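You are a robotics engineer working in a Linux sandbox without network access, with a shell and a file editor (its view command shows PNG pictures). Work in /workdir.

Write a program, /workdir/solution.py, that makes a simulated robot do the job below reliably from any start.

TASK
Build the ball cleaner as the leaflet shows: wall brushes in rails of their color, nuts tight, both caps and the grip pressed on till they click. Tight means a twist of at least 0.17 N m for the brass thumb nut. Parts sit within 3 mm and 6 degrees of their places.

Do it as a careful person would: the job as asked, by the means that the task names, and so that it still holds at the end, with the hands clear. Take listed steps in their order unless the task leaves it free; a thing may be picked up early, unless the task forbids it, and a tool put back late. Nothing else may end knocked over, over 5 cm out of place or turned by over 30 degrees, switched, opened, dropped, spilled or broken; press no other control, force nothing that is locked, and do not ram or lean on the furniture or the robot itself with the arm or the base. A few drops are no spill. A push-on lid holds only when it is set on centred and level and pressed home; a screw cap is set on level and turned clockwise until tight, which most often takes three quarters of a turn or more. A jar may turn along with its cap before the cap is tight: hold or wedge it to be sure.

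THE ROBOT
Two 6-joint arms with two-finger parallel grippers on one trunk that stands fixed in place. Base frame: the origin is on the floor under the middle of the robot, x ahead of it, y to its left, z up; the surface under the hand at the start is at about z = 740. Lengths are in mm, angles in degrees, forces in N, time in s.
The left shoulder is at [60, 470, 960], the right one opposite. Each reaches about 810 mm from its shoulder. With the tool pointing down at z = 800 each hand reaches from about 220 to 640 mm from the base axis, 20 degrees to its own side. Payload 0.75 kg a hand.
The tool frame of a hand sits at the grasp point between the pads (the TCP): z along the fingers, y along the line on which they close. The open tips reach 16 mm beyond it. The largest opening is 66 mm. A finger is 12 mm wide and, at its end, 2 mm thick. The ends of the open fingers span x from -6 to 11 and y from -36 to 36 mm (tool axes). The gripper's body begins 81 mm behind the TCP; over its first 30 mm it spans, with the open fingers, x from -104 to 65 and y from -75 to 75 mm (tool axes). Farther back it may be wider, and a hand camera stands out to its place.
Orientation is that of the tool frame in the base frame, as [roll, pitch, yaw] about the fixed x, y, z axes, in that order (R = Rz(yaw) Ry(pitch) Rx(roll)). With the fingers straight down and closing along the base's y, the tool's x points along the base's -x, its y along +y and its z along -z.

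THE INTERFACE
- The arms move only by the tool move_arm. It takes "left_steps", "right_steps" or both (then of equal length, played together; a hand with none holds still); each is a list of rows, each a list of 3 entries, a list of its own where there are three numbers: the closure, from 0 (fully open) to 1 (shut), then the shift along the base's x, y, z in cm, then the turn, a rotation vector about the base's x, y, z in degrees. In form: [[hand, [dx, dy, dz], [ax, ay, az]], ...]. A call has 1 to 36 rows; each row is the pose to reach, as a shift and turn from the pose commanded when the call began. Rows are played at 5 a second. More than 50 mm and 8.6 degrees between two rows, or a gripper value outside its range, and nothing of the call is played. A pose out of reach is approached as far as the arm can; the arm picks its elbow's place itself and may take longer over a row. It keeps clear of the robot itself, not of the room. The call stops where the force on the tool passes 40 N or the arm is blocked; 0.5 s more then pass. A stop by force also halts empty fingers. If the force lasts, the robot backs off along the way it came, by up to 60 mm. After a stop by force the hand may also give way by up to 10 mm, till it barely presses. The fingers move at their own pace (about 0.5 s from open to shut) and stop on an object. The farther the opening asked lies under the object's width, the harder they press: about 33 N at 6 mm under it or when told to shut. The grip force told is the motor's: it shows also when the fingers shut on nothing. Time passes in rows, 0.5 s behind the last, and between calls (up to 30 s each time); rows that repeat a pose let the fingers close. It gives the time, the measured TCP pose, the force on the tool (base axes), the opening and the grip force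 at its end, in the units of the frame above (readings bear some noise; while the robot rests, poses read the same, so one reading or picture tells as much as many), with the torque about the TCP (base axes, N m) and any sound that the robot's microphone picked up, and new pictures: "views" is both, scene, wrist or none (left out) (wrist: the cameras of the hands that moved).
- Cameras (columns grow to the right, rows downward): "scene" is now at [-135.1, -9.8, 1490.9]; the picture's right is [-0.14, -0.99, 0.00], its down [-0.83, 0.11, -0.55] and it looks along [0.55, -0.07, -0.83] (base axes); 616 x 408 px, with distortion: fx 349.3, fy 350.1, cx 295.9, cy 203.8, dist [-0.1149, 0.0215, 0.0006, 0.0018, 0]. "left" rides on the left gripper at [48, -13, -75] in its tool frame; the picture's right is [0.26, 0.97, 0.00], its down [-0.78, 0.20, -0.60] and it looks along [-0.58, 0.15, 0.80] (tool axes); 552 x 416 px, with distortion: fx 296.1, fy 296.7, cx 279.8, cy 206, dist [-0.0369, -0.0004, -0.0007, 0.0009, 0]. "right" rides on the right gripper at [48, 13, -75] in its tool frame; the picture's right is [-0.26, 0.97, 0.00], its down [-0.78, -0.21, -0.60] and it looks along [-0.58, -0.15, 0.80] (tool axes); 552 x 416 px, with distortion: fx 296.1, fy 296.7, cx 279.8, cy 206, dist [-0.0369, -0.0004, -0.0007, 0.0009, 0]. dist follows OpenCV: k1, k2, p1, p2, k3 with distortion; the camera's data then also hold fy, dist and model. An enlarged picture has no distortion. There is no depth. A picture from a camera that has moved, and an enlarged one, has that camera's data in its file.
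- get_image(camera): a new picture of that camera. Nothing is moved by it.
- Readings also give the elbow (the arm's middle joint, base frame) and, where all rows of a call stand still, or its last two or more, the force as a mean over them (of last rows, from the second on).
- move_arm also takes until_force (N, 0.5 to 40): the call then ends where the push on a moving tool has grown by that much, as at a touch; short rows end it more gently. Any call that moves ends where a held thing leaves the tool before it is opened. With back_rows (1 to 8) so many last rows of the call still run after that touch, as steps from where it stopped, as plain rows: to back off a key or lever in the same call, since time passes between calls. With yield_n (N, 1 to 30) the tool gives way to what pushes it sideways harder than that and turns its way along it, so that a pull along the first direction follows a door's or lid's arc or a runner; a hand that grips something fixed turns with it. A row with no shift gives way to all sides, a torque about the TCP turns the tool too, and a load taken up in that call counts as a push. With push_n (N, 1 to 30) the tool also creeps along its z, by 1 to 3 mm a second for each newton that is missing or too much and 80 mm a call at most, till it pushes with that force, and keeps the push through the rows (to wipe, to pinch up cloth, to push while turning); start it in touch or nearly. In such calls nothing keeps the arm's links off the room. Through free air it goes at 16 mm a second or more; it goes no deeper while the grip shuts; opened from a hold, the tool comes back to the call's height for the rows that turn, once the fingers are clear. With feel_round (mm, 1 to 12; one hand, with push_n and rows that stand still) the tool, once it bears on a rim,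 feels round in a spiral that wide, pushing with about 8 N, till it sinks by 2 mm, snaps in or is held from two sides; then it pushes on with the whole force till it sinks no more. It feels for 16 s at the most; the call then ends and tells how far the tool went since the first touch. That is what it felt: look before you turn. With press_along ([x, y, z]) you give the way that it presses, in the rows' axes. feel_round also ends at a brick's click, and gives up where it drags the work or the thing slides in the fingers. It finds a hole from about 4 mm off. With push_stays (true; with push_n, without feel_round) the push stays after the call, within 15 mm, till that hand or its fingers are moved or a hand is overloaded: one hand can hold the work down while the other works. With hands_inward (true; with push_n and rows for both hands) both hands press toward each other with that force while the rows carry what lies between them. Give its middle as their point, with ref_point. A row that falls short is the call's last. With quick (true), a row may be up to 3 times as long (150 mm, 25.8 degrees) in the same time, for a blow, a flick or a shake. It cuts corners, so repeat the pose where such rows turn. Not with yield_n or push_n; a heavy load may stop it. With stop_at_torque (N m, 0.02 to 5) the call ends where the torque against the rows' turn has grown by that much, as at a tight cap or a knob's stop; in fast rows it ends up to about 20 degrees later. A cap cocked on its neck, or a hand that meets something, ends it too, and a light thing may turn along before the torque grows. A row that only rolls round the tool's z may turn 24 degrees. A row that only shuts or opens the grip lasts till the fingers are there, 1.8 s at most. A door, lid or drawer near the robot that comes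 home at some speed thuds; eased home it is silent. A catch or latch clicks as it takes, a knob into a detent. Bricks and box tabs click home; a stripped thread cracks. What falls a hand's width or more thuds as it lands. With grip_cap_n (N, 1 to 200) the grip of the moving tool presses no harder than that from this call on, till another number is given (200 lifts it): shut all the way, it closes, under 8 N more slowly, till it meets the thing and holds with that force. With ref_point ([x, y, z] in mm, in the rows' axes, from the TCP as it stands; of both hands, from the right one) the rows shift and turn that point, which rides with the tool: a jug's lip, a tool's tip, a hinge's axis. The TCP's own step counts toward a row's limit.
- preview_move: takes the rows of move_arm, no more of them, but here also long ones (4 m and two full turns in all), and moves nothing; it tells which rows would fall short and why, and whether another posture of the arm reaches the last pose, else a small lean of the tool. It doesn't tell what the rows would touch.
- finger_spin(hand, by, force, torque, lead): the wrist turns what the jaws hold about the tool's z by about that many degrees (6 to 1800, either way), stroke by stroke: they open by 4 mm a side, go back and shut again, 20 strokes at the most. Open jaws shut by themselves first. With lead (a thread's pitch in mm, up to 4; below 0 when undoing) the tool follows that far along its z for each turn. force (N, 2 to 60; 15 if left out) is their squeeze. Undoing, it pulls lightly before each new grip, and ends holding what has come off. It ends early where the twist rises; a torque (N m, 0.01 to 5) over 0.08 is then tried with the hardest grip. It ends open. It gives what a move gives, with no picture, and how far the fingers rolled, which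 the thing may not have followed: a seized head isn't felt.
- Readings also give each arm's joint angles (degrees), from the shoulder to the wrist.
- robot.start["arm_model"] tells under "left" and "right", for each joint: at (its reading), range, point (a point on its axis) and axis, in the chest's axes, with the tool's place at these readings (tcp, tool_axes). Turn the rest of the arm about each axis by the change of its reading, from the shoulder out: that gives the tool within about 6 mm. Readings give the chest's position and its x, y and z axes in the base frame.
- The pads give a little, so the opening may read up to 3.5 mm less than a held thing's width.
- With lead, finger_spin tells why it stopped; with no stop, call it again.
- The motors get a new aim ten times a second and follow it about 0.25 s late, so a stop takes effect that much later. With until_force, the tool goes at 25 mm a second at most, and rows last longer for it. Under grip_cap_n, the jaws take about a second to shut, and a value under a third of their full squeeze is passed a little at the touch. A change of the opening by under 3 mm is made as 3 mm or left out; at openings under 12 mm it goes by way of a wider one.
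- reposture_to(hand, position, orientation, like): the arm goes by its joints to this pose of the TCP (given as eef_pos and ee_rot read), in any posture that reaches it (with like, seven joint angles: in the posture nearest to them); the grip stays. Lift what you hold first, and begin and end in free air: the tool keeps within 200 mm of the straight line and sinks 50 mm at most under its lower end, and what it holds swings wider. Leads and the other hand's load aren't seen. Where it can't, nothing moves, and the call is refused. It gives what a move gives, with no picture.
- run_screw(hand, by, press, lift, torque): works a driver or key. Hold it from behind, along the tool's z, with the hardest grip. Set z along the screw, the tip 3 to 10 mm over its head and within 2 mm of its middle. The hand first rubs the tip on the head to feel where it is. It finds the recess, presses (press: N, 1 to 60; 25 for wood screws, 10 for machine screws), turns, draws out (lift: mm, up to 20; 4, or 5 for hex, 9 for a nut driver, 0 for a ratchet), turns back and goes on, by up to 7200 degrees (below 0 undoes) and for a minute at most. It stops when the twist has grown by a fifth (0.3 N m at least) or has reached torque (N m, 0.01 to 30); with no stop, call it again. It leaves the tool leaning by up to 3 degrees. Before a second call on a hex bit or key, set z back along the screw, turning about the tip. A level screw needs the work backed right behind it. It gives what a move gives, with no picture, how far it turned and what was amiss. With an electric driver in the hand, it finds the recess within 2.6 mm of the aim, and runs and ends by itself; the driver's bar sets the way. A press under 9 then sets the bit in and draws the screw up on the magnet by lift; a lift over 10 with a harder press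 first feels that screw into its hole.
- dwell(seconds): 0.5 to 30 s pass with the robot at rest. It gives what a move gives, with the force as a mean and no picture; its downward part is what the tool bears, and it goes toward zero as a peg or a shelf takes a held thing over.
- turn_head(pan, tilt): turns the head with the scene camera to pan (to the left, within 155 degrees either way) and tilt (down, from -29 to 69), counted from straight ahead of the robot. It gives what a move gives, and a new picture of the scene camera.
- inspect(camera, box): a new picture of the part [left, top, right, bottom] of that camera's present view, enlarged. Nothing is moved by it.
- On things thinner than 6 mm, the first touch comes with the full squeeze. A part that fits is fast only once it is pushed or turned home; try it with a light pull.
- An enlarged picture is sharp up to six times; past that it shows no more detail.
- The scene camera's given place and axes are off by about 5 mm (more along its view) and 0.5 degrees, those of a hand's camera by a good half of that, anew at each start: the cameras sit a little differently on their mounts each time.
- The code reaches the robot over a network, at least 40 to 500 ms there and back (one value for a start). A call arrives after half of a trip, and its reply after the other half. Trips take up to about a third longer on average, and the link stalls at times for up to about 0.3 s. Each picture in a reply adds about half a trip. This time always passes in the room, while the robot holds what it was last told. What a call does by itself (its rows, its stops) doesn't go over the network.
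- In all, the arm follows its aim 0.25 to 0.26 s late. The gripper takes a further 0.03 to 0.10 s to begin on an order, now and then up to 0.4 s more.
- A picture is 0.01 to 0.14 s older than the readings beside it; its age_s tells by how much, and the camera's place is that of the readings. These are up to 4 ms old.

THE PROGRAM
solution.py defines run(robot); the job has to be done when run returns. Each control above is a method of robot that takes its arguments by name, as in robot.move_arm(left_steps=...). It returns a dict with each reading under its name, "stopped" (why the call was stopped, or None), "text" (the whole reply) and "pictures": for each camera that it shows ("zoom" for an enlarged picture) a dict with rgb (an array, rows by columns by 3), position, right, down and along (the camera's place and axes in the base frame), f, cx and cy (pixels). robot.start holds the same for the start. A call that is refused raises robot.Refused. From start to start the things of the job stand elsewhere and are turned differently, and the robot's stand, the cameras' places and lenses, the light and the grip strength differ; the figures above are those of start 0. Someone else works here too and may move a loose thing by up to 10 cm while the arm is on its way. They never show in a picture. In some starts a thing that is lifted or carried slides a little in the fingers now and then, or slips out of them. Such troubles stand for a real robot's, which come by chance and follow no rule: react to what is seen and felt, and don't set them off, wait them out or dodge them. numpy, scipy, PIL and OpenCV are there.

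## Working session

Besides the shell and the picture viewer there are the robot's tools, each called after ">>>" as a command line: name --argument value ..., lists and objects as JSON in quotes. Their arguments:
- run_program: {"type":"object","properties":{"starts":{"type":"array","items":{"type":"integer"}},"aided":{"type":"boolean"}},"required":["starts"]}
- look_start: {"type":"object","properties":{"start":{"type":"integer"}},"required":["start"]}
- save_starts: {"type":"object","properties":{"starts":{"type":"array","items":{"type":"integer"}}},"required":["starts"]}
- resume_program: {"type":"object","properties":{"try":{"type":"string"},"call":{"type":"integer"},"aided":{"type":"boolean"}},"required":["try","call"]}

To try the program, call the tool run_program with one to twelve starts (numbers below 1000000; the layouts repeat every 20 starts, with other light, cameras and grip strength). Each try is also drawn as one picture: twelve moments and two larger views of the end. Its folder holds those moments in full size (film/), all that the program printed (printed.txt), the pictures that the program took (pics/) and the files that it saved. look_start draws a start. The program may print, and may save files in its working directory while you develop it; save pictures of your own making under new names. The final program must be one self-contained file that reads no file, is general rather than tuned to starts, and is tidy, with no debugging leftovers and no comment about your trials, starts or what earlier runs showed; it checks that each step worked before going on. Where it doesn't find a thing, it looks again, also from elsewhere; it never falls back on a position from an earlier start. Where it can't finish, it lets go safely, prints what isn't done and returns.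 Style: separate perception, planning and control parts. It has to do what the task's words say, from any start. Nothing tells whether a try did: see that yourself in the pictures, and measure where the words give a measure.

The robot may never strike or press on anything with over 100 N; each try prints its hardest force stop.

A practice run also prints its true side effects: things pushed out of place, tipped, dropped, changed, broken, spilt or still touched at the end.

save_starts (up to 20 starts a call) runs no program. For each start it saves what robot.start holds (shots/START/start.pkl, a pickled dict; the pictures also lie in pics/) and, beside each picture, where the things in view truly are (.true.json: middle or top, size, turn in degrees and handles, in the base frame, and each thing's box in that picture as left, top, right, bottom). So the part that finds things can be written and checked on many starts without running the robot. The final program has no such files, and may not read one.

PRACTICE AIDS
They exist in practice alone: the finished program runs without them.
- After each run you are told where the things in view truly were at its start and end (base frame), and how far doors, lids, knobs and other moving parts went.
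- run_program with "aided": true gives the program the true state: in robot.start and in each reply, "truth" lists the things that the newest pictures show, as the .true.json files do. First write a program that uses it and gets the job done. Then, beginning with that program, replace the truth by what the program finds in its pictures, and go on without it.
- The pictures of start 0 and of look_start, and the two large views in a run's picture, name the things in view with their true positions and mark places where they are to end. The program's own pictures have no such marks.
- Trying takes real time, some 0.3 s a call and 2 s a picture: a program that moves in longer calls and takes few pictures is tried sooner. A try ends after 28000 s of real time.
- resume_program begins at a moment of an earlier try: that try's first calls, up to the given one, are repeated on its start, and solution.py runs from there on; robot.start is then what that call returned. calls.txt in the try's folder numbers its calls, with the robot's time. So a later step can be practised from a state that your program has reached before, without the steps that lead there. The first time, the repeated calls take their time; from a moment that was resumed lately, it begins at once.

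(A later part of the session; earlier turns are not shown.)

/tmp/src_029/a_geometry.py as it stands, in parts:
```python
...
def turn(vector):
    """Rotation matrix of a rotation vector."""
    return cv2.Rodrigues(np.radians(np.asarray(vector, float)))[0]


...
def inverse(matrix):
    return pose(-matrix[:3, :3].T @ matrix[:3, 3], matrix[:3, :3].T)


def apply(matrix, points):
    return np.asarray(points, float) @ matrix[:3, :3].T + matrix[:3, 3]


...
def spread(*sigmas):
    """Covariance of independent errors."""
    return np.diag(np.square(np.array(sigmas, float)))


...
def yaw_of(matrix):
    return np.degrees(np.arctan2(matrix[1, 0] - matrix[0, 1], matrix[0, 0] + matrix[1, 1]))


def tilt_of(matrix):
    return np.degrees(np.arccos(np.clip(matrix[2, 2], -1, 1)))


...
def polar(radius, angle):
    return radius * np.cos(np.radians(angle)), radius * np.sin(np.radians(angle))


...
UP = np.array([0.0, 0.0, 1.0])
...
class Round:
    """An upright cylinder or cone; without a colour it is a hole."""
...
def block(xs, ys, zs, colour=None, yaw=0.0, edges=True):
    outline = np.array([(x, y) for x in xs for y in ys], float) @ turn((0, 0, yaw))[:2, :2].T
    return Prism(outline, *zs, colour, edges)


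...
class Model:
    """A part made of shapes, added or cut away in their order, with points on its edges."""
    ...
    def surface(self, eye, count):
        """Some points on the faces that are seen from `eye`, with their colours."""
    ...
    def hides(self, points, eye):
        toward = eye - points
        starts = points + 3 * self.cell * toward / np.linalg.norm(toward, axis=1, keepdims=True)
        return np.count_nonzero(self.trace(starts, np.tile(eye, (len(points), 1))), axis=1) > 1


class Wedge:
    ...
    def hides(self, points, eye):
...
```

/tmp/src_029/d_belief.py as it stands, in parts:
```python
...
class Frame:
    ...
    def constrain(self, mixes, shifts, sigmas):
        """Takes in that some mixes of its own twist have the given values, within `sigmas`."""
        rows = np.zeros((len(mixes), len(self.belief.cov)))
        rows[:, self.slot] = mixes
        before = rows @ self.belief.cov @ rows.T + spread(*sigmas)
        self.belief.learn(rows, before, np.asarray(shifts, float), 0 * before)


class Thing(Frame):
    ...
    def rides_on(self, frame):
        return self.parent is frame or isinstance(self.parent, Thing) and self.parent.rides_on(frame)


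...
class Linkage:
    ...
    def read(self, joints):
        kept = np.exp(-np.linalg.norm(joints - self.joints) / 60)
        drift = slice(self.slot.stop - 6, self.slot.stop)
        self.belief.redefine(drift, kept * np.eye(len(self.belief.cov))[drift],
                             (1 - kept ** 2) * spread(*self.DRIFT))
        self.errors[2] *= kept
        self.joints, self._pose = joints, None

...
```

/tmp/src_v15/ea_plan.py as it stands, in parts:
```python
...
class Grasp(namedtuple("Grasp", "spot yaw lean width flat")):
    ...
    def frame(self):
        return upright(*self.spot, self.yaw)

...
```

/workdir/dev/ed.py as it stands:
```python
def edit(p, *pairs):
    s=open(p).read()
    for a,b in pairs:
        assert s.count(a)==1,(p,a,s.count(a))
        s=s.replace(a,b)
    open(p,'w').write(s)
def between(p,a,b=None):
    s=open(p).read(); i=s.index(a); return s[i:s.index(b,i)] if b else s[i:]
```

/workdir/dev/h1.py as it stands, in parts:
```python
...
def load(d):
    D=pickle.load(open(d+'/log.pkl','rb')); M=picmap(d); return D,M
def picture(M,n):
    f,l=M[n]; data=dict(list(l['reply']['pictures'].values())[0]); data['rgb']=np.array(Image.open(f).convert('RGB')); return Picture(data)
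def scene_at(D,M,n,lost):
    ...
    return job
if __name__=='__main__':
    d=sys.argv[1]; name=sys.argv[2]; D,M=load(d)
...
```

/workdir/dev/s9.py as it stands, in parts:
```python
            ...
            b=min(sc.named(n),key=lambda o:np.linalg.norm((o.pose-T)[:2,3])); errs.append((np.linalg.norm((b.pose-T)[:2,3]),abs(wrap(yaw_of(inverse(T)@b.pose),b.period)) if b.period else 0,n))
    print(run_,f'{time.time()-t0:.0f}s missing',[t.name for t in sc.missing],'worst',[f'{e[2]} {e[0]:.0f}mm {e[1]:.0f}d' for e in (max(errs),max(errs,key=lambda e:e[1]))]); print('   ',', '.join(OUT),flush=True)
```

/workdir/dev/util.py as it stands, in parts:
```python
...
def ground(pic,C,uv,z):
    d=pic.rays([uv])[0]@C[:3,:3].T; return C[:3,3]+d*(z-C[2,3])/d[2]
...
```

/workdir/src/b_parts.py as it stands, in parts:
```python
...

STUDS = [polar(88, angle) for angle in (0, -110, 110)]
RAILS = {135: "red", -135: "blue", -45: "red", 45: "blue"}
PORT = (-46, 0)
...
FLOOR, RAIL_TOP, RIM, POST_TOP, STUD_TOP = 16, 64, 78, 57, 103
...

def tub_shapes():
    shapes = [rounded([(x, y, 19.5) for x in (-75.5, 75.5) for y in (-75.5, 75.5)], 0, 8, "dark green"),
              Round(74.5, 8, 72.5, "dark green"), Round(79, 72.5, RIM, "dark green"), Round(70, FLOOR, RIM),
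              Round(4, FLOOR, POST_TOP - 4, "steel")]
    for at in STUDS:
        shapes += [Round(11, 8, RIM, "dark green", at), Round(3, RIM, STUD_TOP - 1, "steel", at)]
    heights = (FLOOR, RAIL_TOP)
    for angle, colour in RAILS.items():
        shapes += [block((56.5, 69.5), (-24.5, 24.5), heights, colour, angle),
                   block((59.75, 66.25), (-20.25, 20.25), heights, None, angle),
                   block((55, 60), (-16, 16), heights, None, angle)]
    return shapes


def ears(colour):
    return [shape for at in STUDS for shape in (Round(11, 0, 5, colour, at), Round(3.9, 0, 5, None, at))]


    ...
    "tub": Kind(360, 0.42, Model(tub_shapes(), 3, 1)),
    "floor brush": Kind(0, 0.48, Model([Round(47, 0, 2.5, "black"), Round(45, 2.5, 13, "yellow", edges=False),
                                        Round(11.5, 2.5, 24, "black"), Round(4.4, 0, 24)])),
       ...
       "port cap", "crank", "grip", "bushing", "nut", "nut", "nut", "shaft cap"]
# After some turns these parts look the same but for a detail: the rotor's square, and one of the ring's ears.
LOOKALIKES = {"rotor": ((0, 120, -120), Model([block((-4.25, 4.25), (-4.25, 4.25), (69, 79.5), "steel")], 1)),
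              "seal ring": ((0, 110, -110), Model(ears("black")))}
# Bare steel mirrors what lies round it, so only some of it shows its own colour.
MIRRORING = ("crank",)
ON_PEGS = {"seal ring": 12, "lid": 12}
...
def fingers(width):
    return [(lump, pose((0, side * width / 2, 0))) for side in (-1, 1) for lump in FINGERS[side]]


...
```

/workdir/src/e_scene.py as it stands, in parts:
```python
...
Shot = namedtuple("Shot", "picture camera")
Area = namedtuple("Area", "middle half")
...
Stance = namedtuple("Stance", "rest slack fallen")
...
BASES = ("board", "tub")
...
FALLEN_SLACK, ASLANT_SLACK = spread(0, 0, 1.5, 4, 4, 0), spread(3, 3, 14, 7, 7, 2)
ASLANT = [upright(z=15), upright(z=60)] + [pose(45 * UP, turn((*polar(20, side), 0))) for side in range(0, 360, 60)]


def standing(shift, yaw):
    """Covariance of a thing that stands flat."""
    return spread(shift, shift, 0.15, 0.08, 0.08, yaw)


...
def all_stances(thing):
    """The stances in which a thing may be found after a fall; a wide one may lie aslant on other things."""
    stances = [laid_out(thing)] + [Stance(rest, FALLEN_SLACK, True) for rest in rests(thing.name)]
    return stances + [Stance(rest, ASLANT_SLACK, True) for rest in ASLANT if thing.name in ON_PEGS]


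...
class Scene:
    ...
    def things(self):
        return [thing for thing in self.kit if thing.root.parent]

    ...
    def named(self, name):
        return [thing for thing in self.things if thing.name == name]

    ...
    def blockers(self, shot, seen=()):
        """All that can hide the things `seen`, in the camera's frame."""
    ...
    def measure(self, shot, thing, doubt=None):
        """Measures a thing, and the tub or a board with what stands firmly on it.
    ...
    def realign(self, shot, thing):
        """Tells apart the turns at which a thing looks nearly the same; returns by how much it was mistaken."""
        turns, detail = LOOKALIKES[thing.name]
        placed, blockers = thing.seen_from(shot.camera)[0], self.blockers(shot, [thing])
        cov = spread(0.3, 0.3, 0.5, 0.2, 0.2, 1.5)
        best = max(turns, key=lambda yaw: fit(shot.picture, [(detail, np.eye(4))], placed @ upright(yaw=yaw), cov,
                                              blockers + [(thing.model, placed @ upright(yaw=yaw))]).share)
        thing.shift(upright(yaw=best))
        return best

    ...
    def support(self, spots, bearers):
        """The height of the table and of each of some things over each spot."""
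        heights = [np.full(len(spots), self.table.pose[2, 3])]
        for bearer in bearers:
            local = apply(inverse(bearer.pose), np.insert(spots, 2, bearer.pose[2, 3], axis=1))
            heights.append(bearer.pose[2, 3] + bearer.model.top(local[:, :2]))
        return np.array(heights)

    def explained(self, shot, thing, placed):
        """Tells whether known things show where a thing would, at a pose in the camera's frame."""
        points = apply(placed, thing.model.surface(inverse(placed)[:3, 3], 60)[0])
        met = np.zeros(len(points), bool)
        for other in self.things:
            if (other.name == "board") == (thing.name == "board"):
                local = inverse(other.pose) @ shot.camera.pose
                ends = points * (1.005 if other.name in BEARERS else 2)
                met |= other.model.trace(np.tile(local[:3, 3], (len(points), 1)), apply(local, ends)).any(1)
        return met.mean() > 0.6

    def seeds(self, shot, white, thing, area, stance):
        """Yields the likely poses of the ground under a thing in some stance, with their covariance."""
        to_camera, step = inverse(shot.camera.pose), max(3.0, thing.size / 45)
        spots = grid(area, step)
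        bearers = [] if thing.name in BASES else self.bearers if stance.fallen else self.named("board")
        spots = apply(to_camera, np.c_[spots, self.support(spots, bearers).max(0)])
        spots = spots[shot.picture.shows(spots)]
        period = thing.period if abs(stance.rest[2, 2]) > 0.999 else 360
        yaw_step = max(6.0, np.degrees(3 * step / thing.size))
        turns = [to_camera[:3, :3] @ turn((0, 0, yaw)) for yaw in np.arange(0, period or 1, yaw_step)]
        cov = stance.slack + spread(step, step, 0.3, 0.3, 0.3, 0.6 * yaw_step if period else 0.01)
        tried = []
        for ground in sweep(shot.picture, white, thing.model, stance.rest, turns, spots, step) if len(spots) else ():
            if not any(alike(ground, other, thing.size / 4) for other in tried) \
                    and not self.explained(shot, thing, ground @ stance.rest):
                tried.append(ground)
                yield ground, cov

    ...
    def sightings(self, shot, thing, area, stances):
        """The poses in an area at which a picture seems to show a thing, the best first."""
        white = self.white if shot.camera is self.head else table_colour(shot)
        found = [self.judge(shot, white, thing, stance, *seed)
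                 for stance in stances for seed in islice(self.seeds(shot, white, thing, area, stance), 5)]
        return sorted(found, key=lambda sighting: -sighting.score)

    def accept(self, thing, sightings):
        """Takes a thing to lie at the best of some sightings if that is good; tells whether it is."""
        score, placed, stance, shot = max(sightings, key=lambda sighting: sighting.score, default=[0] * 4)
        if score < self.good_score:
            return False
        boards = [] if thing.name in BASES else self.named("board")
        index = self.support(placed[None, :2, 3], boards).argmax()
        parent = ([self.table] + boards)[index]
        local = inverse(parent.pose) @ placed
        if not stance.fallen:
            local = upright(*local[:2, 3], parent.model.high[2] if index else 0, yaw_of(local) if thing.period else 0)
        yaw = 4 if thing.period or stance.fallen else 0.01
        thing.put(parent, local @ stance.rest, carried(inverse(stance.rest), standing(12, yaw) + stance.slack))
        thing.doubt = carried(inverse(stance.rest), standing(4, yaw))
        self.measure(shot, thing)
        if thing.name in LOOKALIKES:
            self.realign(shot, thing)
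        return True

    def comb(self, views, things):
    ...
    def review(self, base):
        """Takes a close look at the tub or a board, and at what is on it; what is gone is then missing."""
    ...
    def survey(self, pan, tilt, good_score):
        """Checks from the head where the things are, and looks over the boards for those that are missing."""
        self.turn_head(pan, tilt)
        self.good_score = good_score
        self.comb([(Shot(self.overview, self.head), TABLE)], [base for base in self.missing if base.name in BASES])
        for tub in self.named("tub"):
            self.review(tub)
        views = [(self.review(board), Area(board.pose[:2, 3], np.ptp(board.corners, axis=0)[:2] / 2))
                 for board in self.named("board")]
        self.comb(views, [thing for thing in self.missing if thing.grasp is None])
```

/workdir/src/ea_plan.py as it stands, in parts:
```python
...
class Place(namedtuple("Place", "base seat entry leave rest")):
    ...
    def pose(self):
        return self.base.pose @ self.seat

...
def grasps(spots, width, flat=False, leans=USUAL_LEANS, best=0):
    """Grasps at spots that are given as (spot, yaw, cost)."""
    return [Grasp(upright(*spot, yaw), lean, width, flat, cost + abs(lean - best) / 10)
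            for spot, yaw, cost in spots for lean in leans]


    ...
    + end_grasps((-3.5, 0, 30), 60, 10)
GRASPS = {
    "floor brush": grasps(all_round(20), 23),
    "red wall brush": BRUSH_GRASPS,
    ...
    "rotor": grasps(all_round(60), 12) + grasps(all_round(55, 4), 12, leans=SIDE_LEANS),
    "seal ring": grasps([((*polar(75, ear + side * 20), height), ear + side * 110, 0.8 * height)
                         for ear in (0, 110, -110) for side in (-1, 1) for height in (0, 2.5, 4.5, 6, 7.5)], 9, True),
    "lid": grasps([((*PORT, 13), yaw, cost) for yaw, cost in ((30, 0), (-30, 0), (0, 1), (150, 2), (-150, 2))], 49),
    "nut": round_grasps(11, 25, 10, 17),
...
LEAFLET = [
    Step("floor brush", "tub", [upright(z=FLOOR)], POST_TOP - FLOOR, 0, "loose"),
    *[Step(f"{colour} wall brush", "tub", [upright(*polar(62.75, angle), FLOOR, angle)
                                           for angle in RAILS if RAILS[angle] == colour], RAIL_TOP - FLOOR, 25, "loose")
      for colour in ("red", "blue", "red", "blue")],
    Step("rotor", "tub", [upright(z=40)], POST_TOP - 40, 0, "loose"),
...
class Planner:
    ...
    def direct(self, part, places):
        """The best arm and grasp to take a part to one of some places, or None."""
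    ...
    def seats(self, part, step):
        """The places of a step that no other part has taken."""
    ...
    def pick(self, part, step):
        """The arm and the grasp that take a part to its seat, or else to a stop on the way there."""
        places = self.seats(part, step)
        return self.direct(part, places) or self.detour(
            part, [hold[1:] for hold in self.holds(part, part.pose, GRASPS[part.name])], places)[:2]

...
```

View /tmp/m.png

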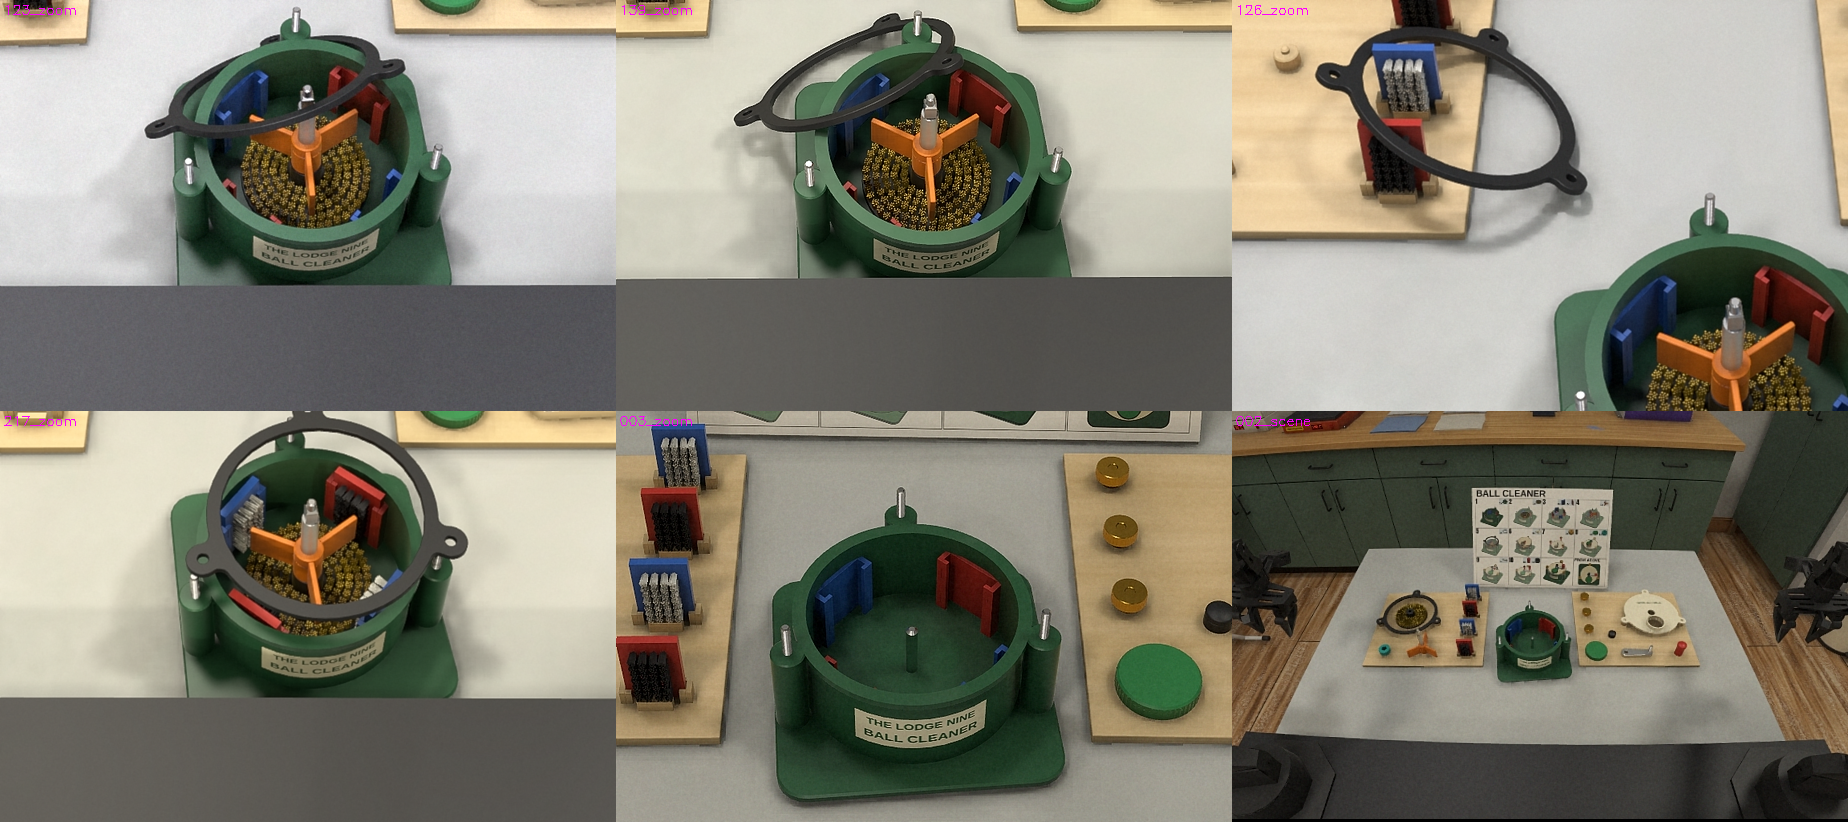

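```bash
cd /workdir && cat > /tmp/e.py <<'EOF'
exec(open('dev/ed.py').read())
edit('src/b_parts.py',
 ('''    for at in STUDS:
        shapes += [Round(11, 8, RIM, "dark green", at), Round(3, RIM, STUD_TOP - 1, "steel", at)]
    heights''','''    heights'''),
 ('''              Round(4, FLOOR, POST_TOP - 4, "steel")]
''','''              Round(4, FLOOR, POST_TOP - 4, "steel"), *studs()]
'''),
 ('''def tub_shapes():''','''def studs():
    return [shape for at in STUDS
            for shape in (Round(11, 8, RIM, "dark green", at), Round(3, RIM, STUD_TOP - 1, "steel", at))]


def tub_shapes():'''),
 (between('src/b_parts.py','# After some turns these','# Bare steel'),
  '''# After some turns these things look the same but for a detail.
LOOKALIKES = {
    "tub": (range(0, 360, 90), Model(studs())),
    "rotor": (range(0, 360, 120), Model([block((-4.25, 4.25), (-4.25, 4.25), (69, 79.5), "steel")], 1)),
    "seal ring": (range(0, 360, 5), Model(ears("black"))),
    "lid": (range(0, 360, 5), Model([Round(25, 5, 17, "cream", PORT), Round(22, 0, 17, None, PORT), *ears("cream")])),
}
'''))
edit('src/e_scene.py',
 (between('src/e_scene.py','ASLANT = [','\n\n\ndef standing'),
  '''# The heights and tilts at which a wide part may lie on other things.
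ASLANT = [(15, 0), (92, 0), (25, 14), (92, 14), (40, 27), (58, 40)]'''),
 ('''    return stances + [Stance(rest, ASLANT_SLACK, True) for rest in ASLANT if thing.name in ON_PEGS]
''','''    return stances + [Stance(pose(height * UP, turn((0, tilt, 0))), ASLANT_SLACK, True)
                      for height, tilt in ASLANT if thing.name in ON_PEGS]
'''),
 ('''        if thing.name in LOOKALIKES:
            self.realign(shot, thing)
        return True
''','''        if stance.fallen and thing.name in ON_PEGS:
            self.realign(shot, thing)
            self.measure(shot, thing, spread(2, 2, 4, 2, 2, 2))
            self.keep_above(thing, boards)
        return True

    def keep_above(self, thing, boards):
        """Takes in that a thing has not sunk into the table or a board."""
        points = apply(thing.pose, thing.model.hull)
        sunk = np.percentile(self.support(points[:, :2], boards).max(0) - points[:, 2], 90)
        if sunk > 0:
            thing.constrain([np.r_[thing.pose[2, :3], 0, 0, 0]], [sunk], [0.1])
'''),
 ('''        cov = spread(0.3, 0.3, 0.5, 0.2, 0.2, 1.5)
''','''        cov = spread(0.5, 0.5, 0.5, 0.3, 0.3, 1.5)
'''),
 ('''        """Tells whether known things show where a thing would, at a pose in the camera's frame."""
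        points = apply(placed, thing.model.surface(inverse(placed)[:3, 3], 60)[0])
        met = np.zeros(len(points), bool)
''','''        """Tells whether the robot or known things show where a thing would, at a pose in the camera's frame."""
        points = apply(placed, thing.model.surface(inverse(placed)[:3, 3], 60)[0])
        met = np.any([lump.hides(apply(inverse(at), points), inverse(at)[:3, 3])
                      for lump, at in self.blockers(shot, self.things)], axis=0)
'''),
 ('''        bearers = [] if thing.name in BASES else self.bearers if stance.fallen else self.named("board")
''','''        anywhere = stance.fallen and thing.name not in ON_PEGS
        bearers = [] if thing.name in BASES else self.bearers if anywhere else self.named("board")
'''),
 ('''        for tub in self.named("tub"):
            self.review(tub)
''','''        for tub in self.named("tub"):
            shot = self.review(tub)
            if tub.parent and not any(thing.rides_on(tub) for thing in self.things):
                self.realign(shot, tub)
'''))
edit('src/ea_plan.py',
 (between('src/ea_plan.py','    "seal ring": grasps(','    "lid": grasps'),'    "seal ring": RING_GRASPS,\n'),
 ('''GRASPS = {
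''','''# The ring is taken by its band: best next to an ear, which the hand's camera then sees, and deep in the fingers.
RING_GRASPS = grasps([((*polar(75, ear + side * 20), height), ear + side * 110, 0.8 * height)
                      for ear in EARS for side in (-1, 1) for height in (0, 2.5, 4.5, 6)], 9, True) \\
    + grasps([((*polar(75, angle), 2), angle + side, 6) for angle in range(-180, 180, 10) for side in (-90, 90)
              if np.abs(angle - EARS).min() > 15], 9, True, (-30, -15, 0, 15, 30, 42))
GRASPS = {
'''))
edit('src/b_parts.py',('''STUDS = [polar(88, angle) for angle in (0, -110, 110)]
''','''EARS = np.array([0, -110, 110])
STUDS = [polar(88, angle) for angle in EARS]
'''))
EOF
python3 /tmp/e.py && cat > dev/h2.py <<'EOF'
# offline hunts with a pick: python3 dev/h2.py NAME RUN:n:x:y:half ...
import time
src=open('/workdir/dev/h1.py').read(); exec(src[:src.index("if __name__")])
name=sys.argv[1]
for arg in sys.argv[2:]:
    d,n,x,y,h=arg.split(':'); n,x,y,h=int(n),int(x),int(y),int(h); D,M=load('runs/'+d)
    job=scene_at(D,M,n,name); sc=job.scene; thing=[t for t in sc.kit if t.name==name][0]
    for t in sc.things:
        if t.name in ('floor brush','rotor','lid') and np.linalg.norm((t.pose-sc.tub.pose)[:2,3])<30: t.parent=sc.tub; t.local=inverse(sc.tub.pose)@sc.table.pose@t.local
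    shot=Shot(picture(M,n),sc.head); t0=time.time(); sc.good_score=0.84
    found=sc.sightings(shot,thing,Area(np.array([x,y]),(h,h)),all_stances(thing))
    print(arg,f'{time.time()-t0:.0f}s',' | '.join(f"{s.score:.2f} {(s.ground@s.stance.rest)[:3,3].round()} t{tilt_of(s.ground@s.stance.rest):.0f}" for s in found[:4]))
    if sc.accept(thing,found):
        print('  ->',thing.pose[:3,3].round(1),round(yaw_of(thing.pose)),round(tilt_of(thing.pose)),f'{time.time()-t0:.0f}s')
        try:
            step=[s for s in LEAFLET if s.part==name][0]; arm,g=job.planner.pick(thing,step); print('  pick',arm.side,g.frame[:3,3].round(),round(yaw_of(g.frame)),'lean',round(180-tilt_of(g.tool)),'direct',bool(job.planner.direct(thing,job.planner.seats(thing,step))),f'{time.time()-t0:.0f}s')
        except Halt as e: print('  ',e)
EOF
python3 dev/h2.py "seal ring" 030_start113:104:290:-45:130 030_start116:114:291:-40:130 030_start119:110:298:-47:130 030_start118:104:462:61:130 029_start336:188:290:-40:130 030_start117:102:576:235:130
```

```text
030_start113:104:290:-45:130 24s 1.16 [338. -22. 806.] t39 | -0.32 [292. -43. 813.] t0 | -0.33 [292. -43. 813.] t0 | -0.39 [292. -43. 812.] t0
  -> [338.  -21.8 805.8] 3 39 26s
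  pick left [ 0. 75.  0.] 0 lean 0 direct True 26s
030_start116:114:291:-40:130 30s -0.20 [316. -35. 755.] t18 | -0.26 [290. -40. 812.] t0 | -0.30 [289. -40. 814.] t0 | -0.30 [289. -40. 814.] t0
030_start119:110:298:-47:130 17s 1.20 [349. -23. 806.] t37 | -0.30 [300. -44. 813.] t0 | -0.31 [299. -44. 814.] t0 | -0.34 [300. -44. 813.] t0
  -> [349.2 -22.8 805.3] 110 37 20s
  pick left [ 70. -26.   0.] -110 lean 26 direct True 20s
030_start118:104:462:61:130 9s 1.21 [508. 127. 773.] t28 | 1.21 [508. 127. 774.] t28 | 1.04 [510. 127. 771.] t28 | 1.02 [510. 127. 771.] t28
  -> [508.3 126.8 773.2] -11 28 12s
   no hand can bring the seal ring to its place
029_start336:188:290:-40:130 19s 1.19 [304. -52. 840.] t0 | 1.19 [304. -52. 840.] t0 | 1.13 [305. -52. 839.] t0 | 1.13 [305. -52. 838.] t0
  -> [304.2 -51.6 839.8] 4 0 21s
  pick right [  0. -75.   0.] 0 lean 0 direct True 21s
030_start117:102:576:235:130 10s 1.30 [601. 327. 745.] t0 | 1.30 [601. 327. 745.] t0 | 1.30 [601. 327. 745.] t0 | 1.29 [600. 327. 746.] t0
  -> [602.  328.2 748.3] 10 0 13s
  pick left [ 0. 75.  4.] 0 lean 0 direct True 13s
```

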